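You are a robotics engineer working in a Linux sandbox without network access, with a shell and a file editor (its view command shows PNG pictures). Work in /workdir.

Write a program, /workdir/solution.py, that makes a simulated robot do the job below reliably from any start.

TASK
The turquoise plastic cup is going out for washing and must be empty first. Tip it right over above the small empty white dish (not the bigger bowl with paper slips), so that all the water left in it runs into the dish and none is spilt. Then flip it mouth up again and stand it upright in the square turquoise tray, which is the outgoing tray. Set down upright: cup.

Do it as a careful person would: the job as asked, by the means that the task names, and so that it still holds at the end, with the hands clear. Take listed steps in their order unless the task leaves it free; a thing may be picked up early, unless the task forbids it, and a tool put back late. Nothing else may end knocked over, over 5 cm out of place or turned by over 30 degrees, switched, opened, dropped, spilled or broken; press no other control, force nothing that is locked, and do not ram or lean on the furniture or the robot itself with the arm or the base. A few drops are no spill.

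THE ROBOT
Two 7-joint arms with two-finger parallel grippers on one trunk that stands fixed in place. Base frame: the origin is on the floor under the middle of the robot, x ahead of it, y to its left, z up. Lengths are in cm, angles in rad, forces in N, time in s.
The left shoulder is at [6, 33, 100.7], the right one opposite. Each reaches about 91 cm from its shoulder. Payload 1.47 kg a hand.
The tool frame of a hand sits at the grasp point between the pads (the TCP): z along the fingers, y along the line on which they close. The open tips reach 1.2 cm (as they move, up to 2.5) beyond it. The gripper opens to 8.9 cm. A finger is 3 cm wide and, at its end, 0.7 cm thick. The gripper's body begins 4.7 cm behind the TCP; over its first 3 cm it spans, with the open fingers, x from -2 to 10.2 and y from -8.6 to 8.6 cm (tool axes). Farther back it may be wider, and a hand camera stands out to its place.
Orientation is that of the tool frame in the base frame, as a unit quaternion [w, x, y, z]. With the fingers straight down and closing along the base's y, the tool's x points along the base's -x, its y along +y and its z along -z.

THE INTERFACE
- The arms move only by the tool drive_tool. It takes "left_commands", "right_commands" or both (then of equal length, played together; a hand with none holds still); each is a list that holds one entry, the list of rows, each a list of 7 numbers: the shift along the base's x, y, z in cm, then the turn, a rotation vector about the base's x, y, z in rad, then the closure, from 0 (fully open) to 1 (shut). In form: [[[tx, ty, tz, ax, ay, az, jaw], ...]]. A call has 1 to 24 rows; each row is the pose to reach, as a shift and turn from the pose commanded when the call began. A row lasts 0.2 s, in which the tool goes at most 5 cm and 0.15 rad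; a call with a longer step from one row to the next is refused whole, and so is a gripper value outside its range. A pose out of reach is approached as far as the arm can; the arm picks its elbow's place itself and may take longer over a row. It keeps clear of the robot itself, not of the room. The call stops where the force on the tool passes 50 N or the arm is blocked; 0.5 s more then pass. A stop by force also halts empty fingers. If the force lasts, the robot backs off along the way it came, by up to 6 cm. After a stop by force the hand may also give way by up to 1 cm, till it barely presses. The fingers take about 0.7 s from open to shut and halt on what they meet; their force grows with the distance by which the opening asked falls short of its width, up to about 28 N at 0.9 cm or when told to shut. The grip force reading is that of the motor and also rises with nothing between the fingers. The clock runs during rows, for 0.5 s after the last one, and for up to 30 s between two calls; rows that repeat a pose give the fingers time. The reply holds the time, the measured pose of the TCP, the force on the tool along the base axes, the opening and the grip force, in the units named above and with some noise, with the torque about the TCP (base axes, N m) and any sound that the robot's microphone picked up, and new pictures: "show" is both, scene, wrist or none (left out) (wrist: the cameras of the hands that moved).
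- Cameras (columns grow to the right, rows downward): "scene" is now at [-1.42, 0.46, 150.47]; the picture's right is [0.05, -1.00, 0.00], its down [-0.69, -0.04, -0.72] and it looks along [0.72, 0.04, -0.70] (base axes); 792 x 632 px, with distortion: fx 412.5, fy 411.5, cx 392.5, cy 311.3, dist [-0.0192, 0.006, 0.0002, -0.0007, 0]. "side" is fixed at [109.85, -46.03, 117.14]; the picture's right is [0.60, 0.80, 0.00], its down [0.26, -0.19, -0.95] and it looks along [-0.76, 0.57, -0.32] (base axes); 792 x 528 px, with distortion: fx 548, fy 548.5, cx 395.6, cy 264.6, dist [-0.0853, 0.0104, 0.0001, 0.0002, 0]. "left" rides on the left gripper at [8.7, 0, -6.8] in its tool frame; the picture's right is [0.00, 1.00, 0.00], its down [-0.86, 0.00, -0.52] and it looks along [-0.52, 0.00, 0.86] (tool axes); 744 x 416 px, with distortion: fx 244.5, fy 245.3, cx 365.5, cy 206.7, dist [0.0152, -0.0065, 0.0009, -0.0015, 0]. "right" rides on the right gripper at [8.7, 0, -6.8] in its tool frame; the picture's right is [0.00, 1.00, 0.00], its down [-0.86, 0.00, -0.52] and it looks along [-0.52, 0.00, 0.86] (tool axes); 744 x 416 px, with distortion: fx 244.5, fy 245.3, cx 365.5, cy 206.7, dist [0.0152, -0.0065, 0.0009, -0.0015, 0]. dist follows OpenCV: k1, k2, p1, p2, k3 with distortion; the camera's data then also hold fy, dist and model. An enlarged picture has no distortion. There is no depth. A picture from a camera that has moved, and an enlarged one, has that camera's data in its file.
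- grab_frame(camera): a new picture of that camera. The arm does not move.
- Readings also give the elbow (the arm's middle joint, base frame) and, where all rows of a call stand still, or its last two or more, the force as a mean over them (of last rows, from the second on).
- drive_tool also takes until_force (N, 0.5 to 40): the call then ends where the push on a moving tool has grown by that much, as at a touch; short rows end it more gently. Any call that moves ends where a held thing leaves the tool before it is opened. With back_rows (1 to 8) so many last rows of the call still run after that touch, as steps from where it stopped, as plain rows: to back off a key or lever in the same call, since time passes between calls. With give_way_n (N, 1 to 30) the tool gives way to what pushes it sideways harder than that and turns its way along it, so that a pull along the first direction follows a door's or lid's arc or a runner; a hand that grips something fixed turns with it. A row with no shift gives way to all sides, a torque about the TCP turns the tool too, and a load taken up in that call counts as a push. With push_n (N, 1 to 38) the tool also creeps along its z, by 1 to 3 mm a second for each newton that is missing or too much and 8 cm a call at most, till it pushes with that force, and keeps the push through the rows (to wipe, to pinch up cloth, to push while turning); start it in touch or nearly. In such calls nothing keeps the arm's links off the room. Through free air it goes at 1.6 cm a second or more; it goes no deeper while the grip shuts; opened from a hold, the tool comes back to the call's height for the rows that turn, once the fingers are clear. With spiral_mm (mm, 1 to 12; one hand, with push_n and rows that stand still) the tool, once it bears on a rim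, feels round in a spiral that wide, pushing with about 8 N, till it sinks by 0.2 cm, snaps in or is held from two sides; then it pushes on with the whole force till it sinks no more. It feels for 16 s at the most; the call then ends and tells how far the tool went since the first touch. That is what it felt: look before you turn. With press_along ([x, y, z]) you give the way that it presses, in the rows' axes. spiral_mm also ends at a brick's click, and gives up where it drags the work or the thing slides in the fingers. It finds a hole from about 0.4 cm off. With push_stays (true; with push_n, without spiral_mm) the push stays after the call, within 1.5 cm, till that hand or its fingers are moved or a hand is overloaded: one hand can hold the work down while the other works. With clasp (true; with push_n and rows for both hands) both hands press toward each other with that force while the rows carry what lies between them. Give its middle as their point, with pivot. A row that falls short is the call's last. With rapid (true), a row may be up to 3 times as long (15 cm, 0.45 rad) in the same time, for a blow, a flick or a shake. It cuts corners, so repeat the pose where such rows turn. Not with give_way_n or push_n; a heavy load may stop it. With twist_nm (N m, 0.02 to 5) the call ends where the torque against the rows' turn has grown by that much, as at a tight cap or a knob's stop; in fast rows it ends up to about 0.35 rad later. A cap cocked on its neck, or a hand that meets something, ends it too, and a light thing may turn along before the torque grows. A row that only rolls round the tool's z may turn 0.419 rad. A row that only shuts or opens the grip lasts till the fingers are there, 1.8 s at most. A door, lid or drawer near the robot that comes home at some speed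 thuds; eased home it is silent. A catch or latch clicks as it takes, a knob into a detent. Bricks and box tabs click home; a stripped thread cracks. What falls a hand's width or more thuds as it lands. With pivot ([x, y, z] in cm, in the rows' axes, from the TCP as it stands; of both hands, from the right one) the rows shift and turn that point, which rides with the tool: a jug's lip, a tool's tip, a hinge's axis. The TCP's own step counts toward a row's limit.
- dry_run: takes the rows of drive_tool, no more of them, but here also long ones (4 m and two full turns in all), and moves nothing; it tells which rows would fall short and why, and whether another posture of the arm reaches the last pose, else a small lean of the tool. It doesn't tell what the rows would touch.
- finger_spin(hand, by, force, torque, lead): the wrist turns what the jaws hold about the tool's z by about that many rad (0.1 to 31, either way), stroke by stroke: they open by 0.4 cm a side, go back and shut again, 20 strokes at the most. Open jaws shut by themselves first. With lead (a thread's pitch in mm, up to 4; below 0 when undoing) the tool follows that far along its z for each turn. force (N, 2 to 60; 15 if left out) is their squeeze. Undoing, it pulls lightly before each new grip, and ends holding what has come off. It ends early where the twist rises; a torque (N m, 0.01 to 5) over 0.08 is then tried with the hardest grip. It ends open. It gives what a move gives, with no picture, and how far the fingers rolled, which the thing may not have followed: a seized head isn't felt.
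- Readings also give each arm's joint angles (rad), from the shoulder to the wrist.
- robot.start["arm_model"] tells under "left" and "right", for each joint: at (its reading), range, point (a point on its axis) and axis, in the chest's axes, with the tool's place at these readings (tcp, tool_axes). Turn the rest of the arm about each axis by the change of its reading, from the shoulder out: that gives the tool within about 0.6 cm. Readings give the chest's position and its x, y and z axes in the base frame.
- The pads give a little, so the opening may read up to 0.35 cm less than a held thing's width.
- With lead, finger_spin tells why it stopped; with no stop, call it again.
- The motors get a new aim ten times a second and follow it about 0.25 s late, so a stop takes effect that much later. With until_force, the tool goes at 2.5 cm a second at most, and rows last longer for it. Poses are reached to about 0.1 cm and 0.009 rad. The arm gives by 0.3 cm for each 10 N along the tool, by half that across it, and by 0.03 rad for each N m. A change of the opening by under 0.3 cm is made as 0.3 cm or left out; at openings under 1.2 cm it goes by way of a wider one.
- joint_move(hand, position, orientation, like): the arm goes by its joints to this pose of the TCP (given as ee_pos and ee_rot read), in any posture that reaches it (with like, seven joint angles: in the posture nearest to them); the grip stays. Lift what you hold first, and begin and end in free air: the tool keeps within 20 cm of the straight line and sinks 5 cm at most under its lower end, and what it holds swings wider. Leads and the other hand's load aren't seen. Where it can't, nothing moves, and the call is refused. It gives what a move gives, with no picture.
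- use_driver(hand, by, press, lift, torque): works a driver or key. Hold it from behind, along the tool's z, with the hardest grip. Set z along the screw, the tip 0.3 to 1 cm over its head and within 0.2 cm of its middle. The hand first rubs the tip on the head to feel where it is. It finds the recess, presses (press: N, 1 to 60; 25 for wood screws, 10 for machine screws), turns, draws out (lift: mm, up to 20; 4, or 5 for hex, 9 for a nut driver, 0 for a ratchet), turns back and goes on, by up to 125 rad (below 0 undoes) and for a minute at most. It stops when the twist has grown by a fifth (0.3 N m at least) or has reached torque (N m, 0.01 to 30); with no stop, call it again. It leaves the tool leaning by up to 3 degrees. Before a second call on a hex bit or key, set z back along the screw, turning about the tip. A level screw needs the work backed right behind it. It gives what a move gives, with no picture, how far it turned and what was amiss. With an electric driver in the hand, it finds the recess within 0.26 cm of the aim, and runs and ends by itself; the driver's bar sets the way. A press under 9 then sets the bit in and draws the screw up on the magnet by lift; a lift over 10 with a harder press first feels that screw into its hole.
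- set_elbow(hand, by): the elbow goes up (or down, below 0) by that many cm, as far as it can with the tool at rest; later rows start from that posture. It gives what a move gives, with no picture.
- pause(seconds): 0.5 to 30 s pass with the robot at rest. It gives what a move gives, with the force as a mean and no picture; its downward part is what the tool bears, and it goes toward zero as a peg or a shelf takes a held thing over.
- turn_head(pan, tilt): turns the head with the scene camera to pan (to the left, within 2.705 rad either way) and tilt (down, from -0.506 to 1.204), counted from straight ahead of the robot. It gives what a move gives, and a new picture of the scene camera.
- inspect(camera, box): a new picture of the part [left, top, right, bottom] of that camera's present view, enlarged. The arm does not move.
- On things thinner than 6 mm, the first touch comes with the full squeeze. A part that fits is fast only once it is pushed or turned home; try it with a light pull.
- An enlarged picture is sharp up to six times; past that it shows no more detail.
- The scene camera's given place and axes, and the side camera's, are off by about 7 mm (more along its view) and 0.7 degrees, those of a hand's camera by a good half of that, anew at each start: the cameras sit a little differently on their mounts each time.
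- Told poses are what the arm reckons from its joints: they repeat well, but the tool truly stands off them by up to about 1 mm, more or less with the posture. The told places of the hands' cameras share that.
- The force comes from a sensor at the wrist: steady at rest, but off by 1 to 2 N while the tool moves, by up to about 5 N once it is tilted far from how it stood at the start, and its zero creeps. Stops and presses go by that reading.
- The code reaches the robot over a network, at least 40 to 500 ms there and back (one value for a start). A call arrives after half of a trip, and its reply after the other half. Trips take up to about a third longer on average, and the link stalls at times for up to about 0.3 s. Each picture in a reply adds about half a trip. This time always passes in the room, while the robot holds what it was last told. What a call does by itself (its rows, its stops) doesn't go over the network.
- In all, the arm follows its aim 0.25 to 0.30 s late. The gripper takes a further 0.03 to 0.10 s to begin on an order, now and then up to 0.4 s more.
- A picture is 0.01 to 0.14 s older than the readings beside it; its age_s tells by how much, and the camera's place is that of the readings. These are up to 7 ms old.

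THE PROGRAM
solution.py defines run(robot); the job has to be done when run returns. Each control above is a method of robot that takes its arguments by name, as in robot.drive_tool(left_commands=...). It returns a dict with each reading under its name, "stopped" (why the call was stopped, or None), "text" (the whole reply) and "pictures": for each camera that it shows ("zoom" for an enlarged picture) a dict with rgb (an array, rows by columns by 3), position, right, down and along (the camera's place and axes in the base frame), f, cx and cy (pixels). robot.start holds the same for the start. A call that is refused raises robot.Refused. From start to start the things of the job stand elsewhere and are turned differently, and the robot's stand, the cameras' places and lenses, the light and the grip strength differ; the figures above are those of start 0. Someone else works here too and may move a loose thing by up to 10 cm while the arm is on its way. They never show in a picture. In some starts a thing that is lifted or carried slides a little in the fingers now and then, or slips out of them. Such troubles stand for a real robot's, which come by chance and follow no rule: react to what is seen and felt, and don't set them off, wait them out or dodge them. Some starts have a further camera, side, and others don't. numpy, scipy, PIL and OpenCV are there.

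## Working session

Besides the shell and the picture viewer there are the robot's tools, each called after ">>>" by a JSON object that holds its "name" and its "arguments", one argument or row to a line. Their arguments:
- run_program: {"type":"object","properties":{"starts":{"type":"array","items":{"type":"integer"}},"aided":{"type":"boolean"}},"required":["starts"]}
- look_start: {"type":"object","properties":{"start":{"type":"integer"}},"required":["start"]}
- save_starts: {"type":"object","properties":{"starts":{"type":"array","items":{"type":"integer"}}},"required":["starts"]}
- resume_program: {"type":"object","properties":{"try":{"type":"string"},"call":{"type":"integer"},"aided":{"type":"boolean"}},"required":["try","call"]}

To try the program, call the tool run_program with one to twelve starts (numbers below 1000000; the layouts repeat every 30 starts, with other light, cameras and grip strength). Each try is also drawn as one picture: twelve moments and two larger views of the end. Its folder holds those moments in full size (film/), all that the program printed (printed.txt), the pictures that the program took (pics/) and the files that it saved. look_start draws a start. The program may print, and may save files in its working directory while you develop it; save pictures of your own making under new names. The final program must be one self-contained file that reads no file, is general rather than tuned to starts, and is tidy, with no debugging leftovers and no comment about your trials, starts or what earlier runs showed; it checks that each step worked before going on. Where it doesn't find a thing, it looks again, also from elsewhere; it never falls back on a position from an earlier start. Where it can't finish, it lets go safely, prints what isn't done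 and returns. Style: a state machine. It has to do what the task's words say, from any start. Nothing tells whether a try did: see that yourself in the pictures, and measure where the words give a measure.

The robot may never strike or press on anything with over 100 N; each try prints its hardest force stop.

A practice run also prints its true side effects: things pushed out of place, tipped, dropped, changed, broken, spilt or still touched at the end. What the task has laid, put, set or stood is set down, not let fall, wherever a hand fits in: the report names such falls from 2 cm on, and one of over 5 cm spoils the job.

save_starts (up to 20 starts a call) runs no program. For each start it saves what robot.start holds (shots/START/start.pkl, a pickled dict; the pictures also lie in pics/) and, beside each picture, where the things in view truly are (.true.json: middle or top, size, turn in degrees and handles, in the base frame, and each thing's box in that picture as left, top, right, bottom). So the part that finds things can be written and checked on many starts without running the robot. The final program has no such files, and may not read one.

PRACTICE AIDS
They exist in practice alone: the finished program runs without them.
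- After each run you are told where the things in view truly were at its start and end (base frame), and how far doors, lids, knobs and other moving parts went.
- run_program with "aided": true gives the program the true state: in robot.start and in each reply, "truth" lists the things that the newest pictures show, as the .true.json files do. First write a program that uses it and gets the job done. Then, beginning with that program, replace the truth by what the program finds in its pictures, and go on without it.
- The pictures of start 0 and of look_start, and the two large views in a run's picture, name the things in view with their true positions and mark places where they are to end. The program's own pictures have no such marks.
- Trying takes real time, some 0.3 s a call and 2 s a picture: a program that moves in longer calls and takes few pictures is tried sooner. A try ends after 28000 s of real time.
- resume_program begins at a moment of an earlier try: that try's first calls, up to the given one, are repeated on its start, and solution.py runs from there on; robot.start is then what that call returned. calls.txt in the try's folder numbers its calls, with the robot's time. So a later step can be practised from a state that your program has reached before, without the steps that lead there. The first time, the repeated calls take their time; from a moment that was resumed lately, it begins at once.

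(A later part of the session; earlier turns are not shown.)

>>> {"name": "run_program", "arguments": {
  "starts": [39,41,34,8],
  "aided": true
}}

```text
start 39: the program ran to its end; ended at 429 s after 221 calls; force stops 0; side effects: water cup tipped; sorting dish was pushed out of place; water cup is still touched; picture: runs/015_start39/film.png
truly, at the start (base frame, cm): brush water cup middle [60.5, 25.6, 79.9], turned -4.0 degrees; white sorting dish middle [76.1, 29.5, 77.4], turned -1.0 degrees; scrap tray top [68.3, -12.9, 75.4], turned -74.0 degrees; purple tasselled tag middle [61.0, 45.5, 83.2], turned -90.0 degrees; teal album cover middle [58.0, 49.2, 81.8], turned to -0.0 degrees (shut 0.0, open 150.0); winter mini album middle [61.6, 48.3, 82.1], turned -90.0 degrees; pocket album page middle [61.1, 45.0, 80.7], turned to 0.0 degrees (shut 0.0, open 120.0); lilac vellum scrap middle [53.6, 44.3, 75.6], its own corners [[51.5, 46.3, 75.6], [52.9, 43.4, 75.6], [55.5, 41.7, 75.6], [54.4, 45.7, 75.6]], 100% lying open; pale blue album page middle [64.4, 44.6, 81.3], turned to 0.0 degrees (shut 0.0, open 120.0); blue album back cover middle [65.7, 41.8, 81.4], turned to 0.0 degrees (shut 0.0, open 120.0); thick yarn strands middle [66.1, 49.5, 84.8], turned to -0.0 degrees (shut 0.0, open 170.0); silver yarn wrap middle [68.0, 48.9, 86.0], turned to 0.0 degrees (shut 0.0, open 170.0); round album tag middle [60.6, 52.9, 80.2], turned to 0.0 degrees (shut 0.0, open 150.0); upper yarn knot middle [69.0, 50.6, 86.0], turned to 0.0 degrees (shut 0.0, open 190.0); long yarn tassel middle [68.1, 48.3, 83.0], turned to -0.0 degrees (shut 0.0, open 190.0); sheer ribbon end middle [71.0, 51.6, 83.5], its own corners [[70.8, 51.4, 85.6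], [72.0, 52.1, 81.8], [70.9, 51.7, 81.5], [69.8, 51.2, 85.2]], 20% lying open
truly, at the end (base frame, cm): brush water cup middle [58.1, 5.1, 81.1], turned 4.0 degrees; white sorting dish middle [72.4, -1.0, 77.4], turned -34.0 degrees; scrap tray top [72.7, -12.1, 75.4], turned -90.0 degrees; scrap tray middle [72.7, -12.1, 76.5], turned -90.0 degrees; navy powdered tag middle [68.5, -25.0, 75.1], turned 6.0 degrees; blue album back cover middle [65.7, 41.8, 81.4], turned to 0.0 degrees (shut 0.0, open 120.0); lilac vellum scrap middle [53.6, 44.3, 75.6], its own corners [[51.5, 46.3, 75.6], [52.9, 43.4, 75.6], [55.5, 41.7, 75.6], [54.4, 45.7, 75.6]], 100% lying open; purple tasselled tag middle [61.0, 45.5, 83.2], turned -90.0 degrees; pocket album page middle [61.1, 45.0, 80.7], turned to 0.0 degrees (shut 0.0, open 120.0); pale blue album page middle [64.4, 44.6, 81.3], turned to 0.0 degrees (shut 0.0, open 120.0); pale blue seal card middle [79.5, -27.0, 75.1], turned -83.0 degrees; winter mini album middle [61.6, 48.3, 82.1], turned -90.0 degrees; pen button middle [96.4, 18.6, 75.6], slid to -0.0 (shut 0.0, open 0.4); button middle [58.0, -41.0, 79.9], slid to -0.0 (shut 0.0, open 0.2); teal album cover middle [58.0, 49.2, 81.8], turned to -0.0 degrees (shut 0.0, open 150.0)
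truly, parts that move: teal album cover turns from 0 (shut) to 150 (open) degrees: -0 at the start, -0 to -0 on the way, -0 at the end; pocket album page turns from 0 (shut) to 120 (open) degrees: 0 at the start, 0 to 0 on the way, 0 at the end; pale blue album page turns from 0 (shut) to 120 (open) degrees: 0 at the start, 0 to 0 on the way, 0 at the end; blue album back cover turns from 0 (shut) to 120 (open) degrees: 0 at the start, 0 to 0 on the way, 0 at the end; thick yarn strands turns from 0 (shut) to 170 (open) degrees: -0 at the start, -0 to -0 on the way, -0 at the end; silver yarn wrap turns from 0 (shut) to 170 (open) degrees: 0 at the start, 0 to 0 on the way, 0 at the end; round album tag turns from 0 (shut) to 150 (open) degrees: 0 at the start, 0 to 0 on the way, 0 at the end; upper yarn knot turns from 0 (shut) to 190 (open) degrees: 0 at the start, 0 to 0 on the way, 0 at the end
turn_up: stopped in row 13 (left hand): the held thing left the tool; the commanded pose is now the measured one
recover: the cup has left the fingers
set_down: the cup did not come to stand
set_down: the cup did not come to stand
set_down: the cup did not come to stand
set_down: the cup did not come to stand
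set_down: the cup did not come to stand
set_down: the cup did not come to stand
set_down: the cup did not come to stand
set_down: the cup did not come to stand
set_down: the cup did not come to stand
set_down: the cup did not come to stand
set_down: the cup did not come to stand
set_down: the cup did not come to stand
set_down: the cup did not come to stand
set_down: the cup did not come to stand
set_down: the cup did not come to stand
give_up: the cup did not come to stand
Not done: the cup is not standing in the tray.

start 41: the program ran to its end; ended at 255 s after 119 calls; force stops 0; side effects: none; picture: runs/015_start41/film.png
truly, at the start (base frame, cm): brush water cup middle [73.4, 7.0, 79.9], turned 112.0 degrees; white sorting dish middle [76.9, 26.9, 77.4], turned -85.0 degrees; scrap tray top [61.5, -10.5, 75.4], turned -78.0 degrees; scrap tray middle [61.5, -10.5, 76.5], turned -78.0 degrees
truly, at the end (base frame, cm): brush water cup middle [61.7, -10.7, 79.7], turned 139.0 degrees; white sorting dish middle [76.9, 26.9, 77.4], turned -85.0 degrees; scrap tray top [61.5, -10.5, 75.4], turned -78.0 degrees; button middle [58.0, -41.0, 79.9], slid to -0.0 (shut 0.0, open 0.2); purple tasselled tag middle [61.0, 45.5, 83.2], turned -90.0 degrees; teal album cover middle [58.0, 49.2, 81.8], turned to -0.0 degrees (shut 0.0, open 150.0)
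truly, parts that move: blue album back cover turns from 0 (shut) to 120 (open) degrees: 0 at the start, 0 to 0 on the way, 0 at the end; pale blue album page turns from 0 (shut) to 120 (open) degrees: 0 at the start, 0 to 0 on the way, 0 at the end; pocket album page turns from 0 (shut) to 120 (open) degrees: 0 at the start, 0 to 0 on the way, 0 at the end; silver yarn wrap turns from 0 (shut) to 170 (open) degrees: 0 at the start, 0 to 0 on the way, 0 at the end; thick yarn strands turns from 0 (shut) to 170 (open) degrees: -0 at the start, -0 to -0 on the way, -0 at the end; long yarn tassel turns from 0 (shut) to 190 (open) degrees: -0 at the start, -0 to -0 on the way, -0 at the end; upper yarn knot turns from 0 (shut) to 190 (open) degrees: 0 at the start, 0 to 0 on the way, 0 at the end; teal album cover turns from 0 (shut) to 150 (open) degrees: -0 at the start, -0 to -0 on the way, -0 at the end
carry_to_tray: stopped in row 19 (left hand): the held thing left the tool; the commanded pose is now the measured one
recover: the cup has left the fingers
regrip: stopped in row 13 (right hand): the held thing left the tool; the commanded pose is now the measured one
Done: the cup is empty and stands in the tray.

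start 34: the program ran to its end; ended at 108 s after 49 calls; force stops 0; side effects: none; picture: runs/015_start34/film.png
truly, at the start (base frame, cm): brush water cup middle [60.1, 19.8, 79.9], turned -26.0 degrees; white sorting dish middle [77.8, 24.2, 77.4], turned -114.0 degrees; scrap tray top [56.7, -14.5, 75.4], turned 143.0 degrees; scrap tray middle [56.7, -14.5, 76.5], turned 143.0 degrees; purple tasselled tag middle [66.0, 40.5, 83.2], turned -90.0 degrees; teal album cover middle [63.0, 44.2, 81.8], turned to -0.0 degrees (shut 0.0, open 150.0); lilac vellum scrap middle [58.6, 39.3, 75.6], its own corners [[56.5, 41.3, 75.6], [57.9, 38.4, 75.6], [60.5, 36.7, 75.6], [59.4, 40.7, 75.6]], 100% lying open; winter mini album middle [66.6, 43.3, 82.1], turned -90.0 degrees; pocket album page middle [66.1, 40.0, 80.7], turned to 0.0 degrees (shut 0.0, open 120.0); blue album back cover middle [70.7, 36.8, 81.4], turned to 0.0 degrees (shut 0.0, open 120.0); pale blue album page middle [69.4, 39.6, 81.3], turned to 0.0 degrees (shut 0.0, open 120.0); thick yarn strands middle [71.1, 44.5, 84.8], turned to -0.0 degrees (shut 0.0, open 170.0); silver yarn wrap middle [73.0, 43.9, 86.0], turned to 0.0 degrees (shut 0.0, open 170.0); round album tag middle [65.6, 47.9, 80.2], turned to 0.0 degrees (shut 0.0, open 150.0)
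truly, at the end (base frame, cm): brush water cup middle [56.4, -14.7, 79.7], turned -95.0 degrees; white sorting dish middle [77.8, 24.2, 77.4], turned -114.0 degrees; scrap tray top [56.7, -14.5, 75.4], turned 143.0 degrees
truly, parts that move: teal album cover turns from 0 (shut) to 150 (open) degrees: -0 at the start, -0 to -0 on the way, -0 at the end; pocket album page turns from 0 (shut) to 120 (open) degrees: 0 at the start, 0 to 0 on the way, 0 at the end; blue album back cover turns from 0 (shut) to 120 (open) degrees: 0 at the start, 0 to 0 on the way, 0 at the end; pale blue album page turns from 0 (shut) to 120 (open) degrees: 0 at the start, 0 to 0 on the way, 0 at the end; thick yarn strands turns from 0 (shut) to 170 (open) degrees: -0 at the start, -0 to -0 on the way, -0 at the end; silver yarn wrap turns from 0 (shut) to 170 (open) degrees: 0 at the start, 0 to 0 on the way, 0 at the end; round album tag turns from 0 (shut) to 150 (open) degrees: 0 at the start, 0 to 0 on the way, 0 at the end; long yarn tassel turns from 0 (shut) to 190 (open) degrees: -0 at the start, -0 to -0 on the way, -0 at the end
Done: the cup is empty and stands in the tray.

start 8: the program ran to its end; ended at 187 s after 80 calls; force stops 0; side effects: none; picture: runs/015_start8/film.png
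truly, at the start (base frame, cm): brush water cup middle [67.5, 7.4, 79.9], turned 137.0 degrees; white sorting dish middle [85.4, 24.1, 77.4], turned 160.0 degrees; scrap tray top [65.5, -26.6, 75.4], turned -13.0 degrees
truly, at the end (base frame, cm): brush water cup middle [65.4, -26.7, 79.7], turned 153.0 degrees; white sorting dish middle [85.4, 24.1, 77.4], turned 160.0 degrees; scrap tray top [65.5, -26.6, 75.4], turned -13.0 degrees
truly, parts that move: blue album back cover turns from 0 (shut) to 120 (open) degrees: 0 at the start, 0 to 0 on the way, 0 at the end; pocket album page turns from 0 (shut) to 120 (open) degrees: 0 at the start, 0 to 0 on the way, 0 at the end; pale blue album page turns from 0 (shut) to 120 (open) degrees: 0 at the start, 0 to 0 on the way, 0 at the end; teal album cover turns from 0 (shut) to 150 (open) degrees: -0 at the start, -0 to -0 on the way, -0 at the end; silver yarn wrap turns from 0 (shut) to 170 (open) degrees: 0 at the start, 0 to 0 on the way, 0 at the end; thick yarn strands turns from 0 (shut) to 170 (open) degrees: -0 at the start, -0 to -0 on the way, -0 at the end; long yarn tassel turns from 0 (shut) to 190 (open) degrees: -0 at the start, -0 to -0 on the way, -0 at the end; upper yarn knot turns from 0 (shut) to 190 (open) degrees: 0 at the start, 0 to 0 on the way, 0 at the end
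carry_to_tray: stopped in row 10 (left hand): the held thing left the tool; the commanded pose is now the measured one
recover: the cup has left the fingers
Done: the cup is empty and stands in the tray.
```

```bash
cd /workdir && awk '/^POUR/{f=1} f' runs/015_start39/log.txt | cut -c1-250 | head -75
```

```text
POUR
      drive_tool left t 70.6 [74.7, 34.78, 86.99] [ 0.23  0.61 -0.14  1.94 -2.47  0.87  1.85] w 6.84 14.7 F [0.4, 1.3, 3.2] 
      drive_tool left t 75.6 [75.11, 32.77, 89.36] [ 0.42  0.68 -0.27  1.94 -2.43  1.1   1.15] w 6.84 19.5 F [1.0, 1.3, 3.9] 
      drive_tool left t 80.5 [75.77, 29.06, 93.78] [ 0.71  0.8  -0.51  1.88 -2.29  1.24 -0.13] w 6.84 19.1 F [0.5, 1.1, 4.0] 
      pause left t 84.4 [75.78, 29.04, 93.78] [ 0.71  0.8  -0.51  1.88 -2.29  1.24 -0.13] w 6.84 19.1 F [1.0, 0.6, 3.2] 
TURN_UP
      drive_tool left t 88.1 [75.23, 31.34, 89.02] [ 0.5   0.75 -0.32  1.92 -2.39  1.19  0.91] w 6.53 0.0 F [0.6, 1.0, 3.9] stopped in row 13 (left hand): the held thing left the tool; the commanded pose is now the measured one
   SETBACK stopped in row 13 (left hand): the held thing left the tool; the commanded pose is now the measured one
RECOVER
      pause left t 90.2 [75.23, 31.33, 89.02] [ 0.51  0.75 -0.32  1.92 -2.39  1.19  0.91] w 6.53 0.0 F [0.8, 0.9, 3.5] 
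      drive_tool left t 91.8 [75.23, 31.33, 89.02] [ 0.51  0.75 -0.32  1.92 -2.39  1.19  0.91] w 6.24 0.1 F [0.9, 1.0, 3.8] 
      drive_tool left t 93.4 [75.23, 31.33, 89.02] [ 0.51  0.75 -0.32  1.92 -2.39  1.19  0.91] w 5.93 0.1 F [0.7, 0.8, 4.0] 
      drive_tool left t 95.2 [75.23, 31.33, 89.02] [ 0.51  0.75 -0.32  1.92 -2.39  1.19  0.91] w 5.64 0.1 F [0.6, 1.1, 3.8] 
      drive_tool left t 96.9 [75.23, 31.33, 89.02] [ 0.51  0.75 -0.32  1.92 -2.39  1.19  0.91] w 5.25 0.2 F [0.7, 0.9, 3.7] 
   SETBACK the cup has left the fingers
RECOVER
      drive_tool left t 98.9 [75.23, 31.34, 89.02] [ 0.51  0.75 -0.32  1.92 -2.39  1.19  0.91] w 8.84 0.1 F [0.6, 1.3, 4.1] 
      drive_tool left t 101.4 [75.22, 31.34, 105.03] [ 0.52  0.38 -0.37  1.96 -2.4   0.97  0.67] w 8.84 0.1 F [0.5, 0.7, 3.8] 
      joint_move left t 104.2 [52.65, 50.17, 111.87] [ 0.17 -0.23 -0.17  2.12 -1.05  1.15  1.56] w 8.84 0.0 F [0.6, -1.5, 3.1] 
      joint_move left t 107.0 [36.96, 31.5, 117.2] [-0.18 -0.85  0.02  2.28  0.3   1.34  2.43] w 8.84 0.0 F [-0.6, 2.0, 0.4] 
SURVEY
      joint_move left t 115.8 [61.12, 17.67, 107.8] [ 0.22  0.35  0.07  1.27 -0.03  1.52 -2.85] w 8.84 0.1 F [0.1, 0.1, 0.3] 
      joint_move right t 123.1 [61.09, -17.73, 107.85] [ 0.22  0.35  0.07  1.27 -0.02  1.52 -2.86] w 8.89 0.0 F [-0.4, 0.4, 0.9] 
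   places tray [-0.11 -0.04] cup [-1.49 -1.19] dish [-0.14  0.3 ] cup axis [0.11 0.59 0.8 ] {'name': 'brush water cup', 'centre': [76.1, 29.3, 80.3], 'size': [7.2, 7.0, 8.5], 'yaw': 56.0, 'tilt': 180, 'foot_top_z': [76.0, 84.5]} {'left': array([-0.2 
TAKE_WATCH
      joint_move left t 134.3 [36.9, 31.48, 117.21] [-0.18 -0.85  0.02  2.29  0.3   1.33  2.43] w 8.84 0.0 F [-0.1, 2.1, 0.4] 
      joint_move right t 141.5 [36.96, -31.51, 117.26] [-0.18 -0.85  0.01  2.28  0.3   1.34  2.43] w 8.89 0.1 F [0.8, -0.5, 0.2] 
   places tray [-0.11 -0.04] cup [-1.49 -1.19] dish [-0.14  0.3 ] cup axis [0.11 0.59 0.8 ] {'name': 'brush water cup', 'centre': [76.1, 29.3, 80.3], 'size': [7.2, 7.0, 8.5], 'yaw': 56.0, 'tilt': 180, 'foot_top_z': [76.0, 84.5]} {('left', 'tray'): ar
PLAN
   way left cpu 2.7 cost 1.01 pitch 15 level_heading 24 put_heading -18 entry [ 0.13  0.2   0.15  1.79 -0.91  0.81  1.86] before [ 0.63  0.8   0.09  1.54 -2.46  0.63  2.6 ]
APPROACH
      joint_move left t 150.0 [69.32, 25.31, 105.0] [ 0.11  0.21  0.17  1.78 -0.91  0.82  1.85] w 8.84 0.0 F [-0.3, 1.1, 3.0] 
   locate ['left', 'right', 'scene'] cup moved 2.95 at [72.77 28.22] err [-1.12  0.22]; dish moved None at [75.96 29.7 ] err [-0.14  0.3 ]; tray moved 0.15 at [ 68.23 -12.8 ] err [-0.07  0.1 ];
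START_OVER
      joint_move left t 155.8 [37.01, 31.47, 117.2] [-0.18 -0.85  0.02  2.28  0.3   1.33  2.43] w 8.84 0.1 F [-0.1, 2.1, 0.7] 
PLAN
   way left cpu 2.5 cost 1.06 pitch 15 level_heading 26 put_heading -18 entry [ 0.24  0.45  0.1   1.38 -0.76  1.16  1.25] before [ 0.72  0.8  -0.02  1.53 -2.45  0.59  2.66]
APPROACH
      joint_move left t 161.0 [72.18, 25.29, 105.0] [ 0.25  0.45  0.08  1.38 -0.75  1.16  1.25] w 8.84 0.0 F [0.0, -0.6, 3.0] 
   locate ['left', 'right', 'scene'] cup moved None at [72.77 28.22] err [-1.12  0.22]; dish moved None at [75.96 29.7 ] err [-0.14  0.3 ]; tray moved 0.05 at [ 68.23 -12.85] err [-0.07  0.05];
      drive_tool left t 166.5 [72.03, 25.34, 89.97] [ 0.27  0.57  0.02  1.59 -0.88  0.9   1.5 ] w 8.84 0.1 F [0.2, 0.0, 2.9] 
   locate ['left', 'right', 'scene'] cup moved 1.87 at [73.72 26.61] err [-0.67 -0.79];
START_OVER
      drive_tool left t 172.1 [72.03, 25.32, 105.1] [ 0.27  0.45  0.05  1.39 -0.74  1.15  1.25] w 8.84 0.1 F [0.2, -0.1, 2.9] 
      joint_move left t 174.9 [36.93, 31.49, 117.2] [-0.18 -0.85  0.02  2.28  0.3   1.33  2.43] w 8.84 0.0 F [-0.2, 1.9, 0.6] 
PLAN
   way left cpu 4.1 cost 1.04 pitch 15 level_heading 25 put_heading -18 entry [ 0.18  0.41  0.14  1.44 -0.74  1.09  1.42] before [ 0.71  0.8  -0.01  1.53 -2.45  0.59  2.65]
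APPROACH
      joint_move left t 181.8 [72.15, 24.92, 105.08] [ 0.17  0.42  0.16  1.42 -0.74  1.1   1.42] w 8.84 0.1 F [0.1, 0.3, 3.4] 
   locate ['left', 'right', 'scene'] cup moved None at [73.72 26.61] err [-0.67 -0.79]; dish moved None at [75.96 29.7 ] err [-0.14  0.3 ]; tray moved 0.21 at [ 68.27 -12.64] err [-0.03  0.26];
      drive_tool left t 187.4 [72.02, 25.16, 90.06] [ 0.19  0.54  0.09  1.64 -0.9   0.83  1.68] w 8.84 0.1 F [0.1, 0.3, 2.9] 
   locate ['left'] cup moved 1.23 at [74.27 26.33] err [-0.91 -0.59];
      drive_tool left t 191.4 [71.03, 25.53, 89.92] [ 0.22  0.48  0.03  1.75 -0.98  0.73  1.96] w 8.84 0.1 F [0.2, 0.5, 2.9] 
      drive_tool left t 194.4 [75.39, 29.48, 83.02] [ 0.18  0.71 -0.03  1.6  -1.03  0.62  1.98] w 8.84 0.1 F [-0.1, 0.5, 3.2] 
GRASP
      drive_tool left t 196.8 [74.87, 29.49, 83.01] [ 0.18  0.69 -0.03  1.62 -1.03  0.61  1.99] w 8.84 0.1 F [0.2, 0.6, 2.9] 
      drive_tool left t 198.6 [74.91, 29.44, 83.03] [ 0.18  0.69 -0.03  1.62 -1.03  0.61  1.99] w 6.55 0.2 F [0.7, 0.5, 3.4] 
      drive_tool left t 201.5 [74.89, 29.56, 83.32] [ 0.18  0.69 -0.03  1.62 -1.03  0.61  1.99] w 6.4 14.5 F [-0.4, 1.0, 6.2] stopped in row 3 (left hand): the held thing left the tool; the commanded pose is now the measured one
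RIGHT_UP
      drive_tool left t 203.5 [74.86, 29.48, 88.27] [ 0.16  0.6  -0.    1.63 -0.96  0.67  1.88] w 6.11 10.5 F [0.2, 0.6, 2.6] 
      drive_tool left t 207.0 [73.59, 26.23, 86.39] [ 0.5   0.62 -0.27  1.89 -2.14  0.76  2.7 ] w 6.11 10.8 F [0.4, 1.3, 4.0] 
ROUTE
   locate ['left', 'right'] tray moved 0.07 at [ 68.32 -12.7 ] err [0.02 0.2 ];
   hold [-1.31  0.12  6.23] pitch 17.9 err [-0.87 -0.5   0.28] {'yaw': 27.0, 'tilt': 144, 'foot_top_z': [78.4, 89.9]}
   way left cpu 0.4 cost 0.49 pitch 18 put_heading -18 before [ 0.72  0.77 -0.03  1.55 -2.4   0.53  2.62]
CARRY_TO_TRAY
      drive_tool left t 212.9 [70.35, 7.03, 86.66] [ 0.61  0.61 -0.12  1.85 -2.29  0.72  2.67] w 6.11 10.7 F [0.3, 3.4, 4.3] 
      drive_tool left t 217.0 [67.04, -12.2, 86.54] [ 0.7   0.77 -0.01  1.55 -2.4   0.54  2.6 ] w 6.11 10.9 F [0.3, 3.4, 1.5] 
   !! MOVED dish [76.  29.5 77.4] [72.4 -1.  77.4] left
   locate ['left', 'right'] tray moved 0.26 at [ 68.38 -12.95] err [0.18 0.25];
   hold [-1.31  0.12  6.23] pitch 17.9 err [-0.96  0.18  0.46] {'yaw': -16.0, 'tilt': 147, 'foot_top_z': [78.4, 89.9]}
SET_DOWN
      drive_tool left t 220.2 [67.21, -12.43, 86.16] [ 0.7   0.78 -0.01  1.54 -2.4   0.54  2.6 ] w 6.11 10.7 F [0.3, 3.5, 1.8] 
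      drive_tool left t 222.9 [67.21, -12.45, 83.32] [ 0.69  0.84  0.01  1.52 -2.44  0.58  2.65] w 6.11 10.1 F [0.2, 3.2, 2.5] stopped in row 8 (left hand): the force on the tool changed by as much as was asked; the commanded pose now lies on the row
   SETBACK the cup did not come to stand
```

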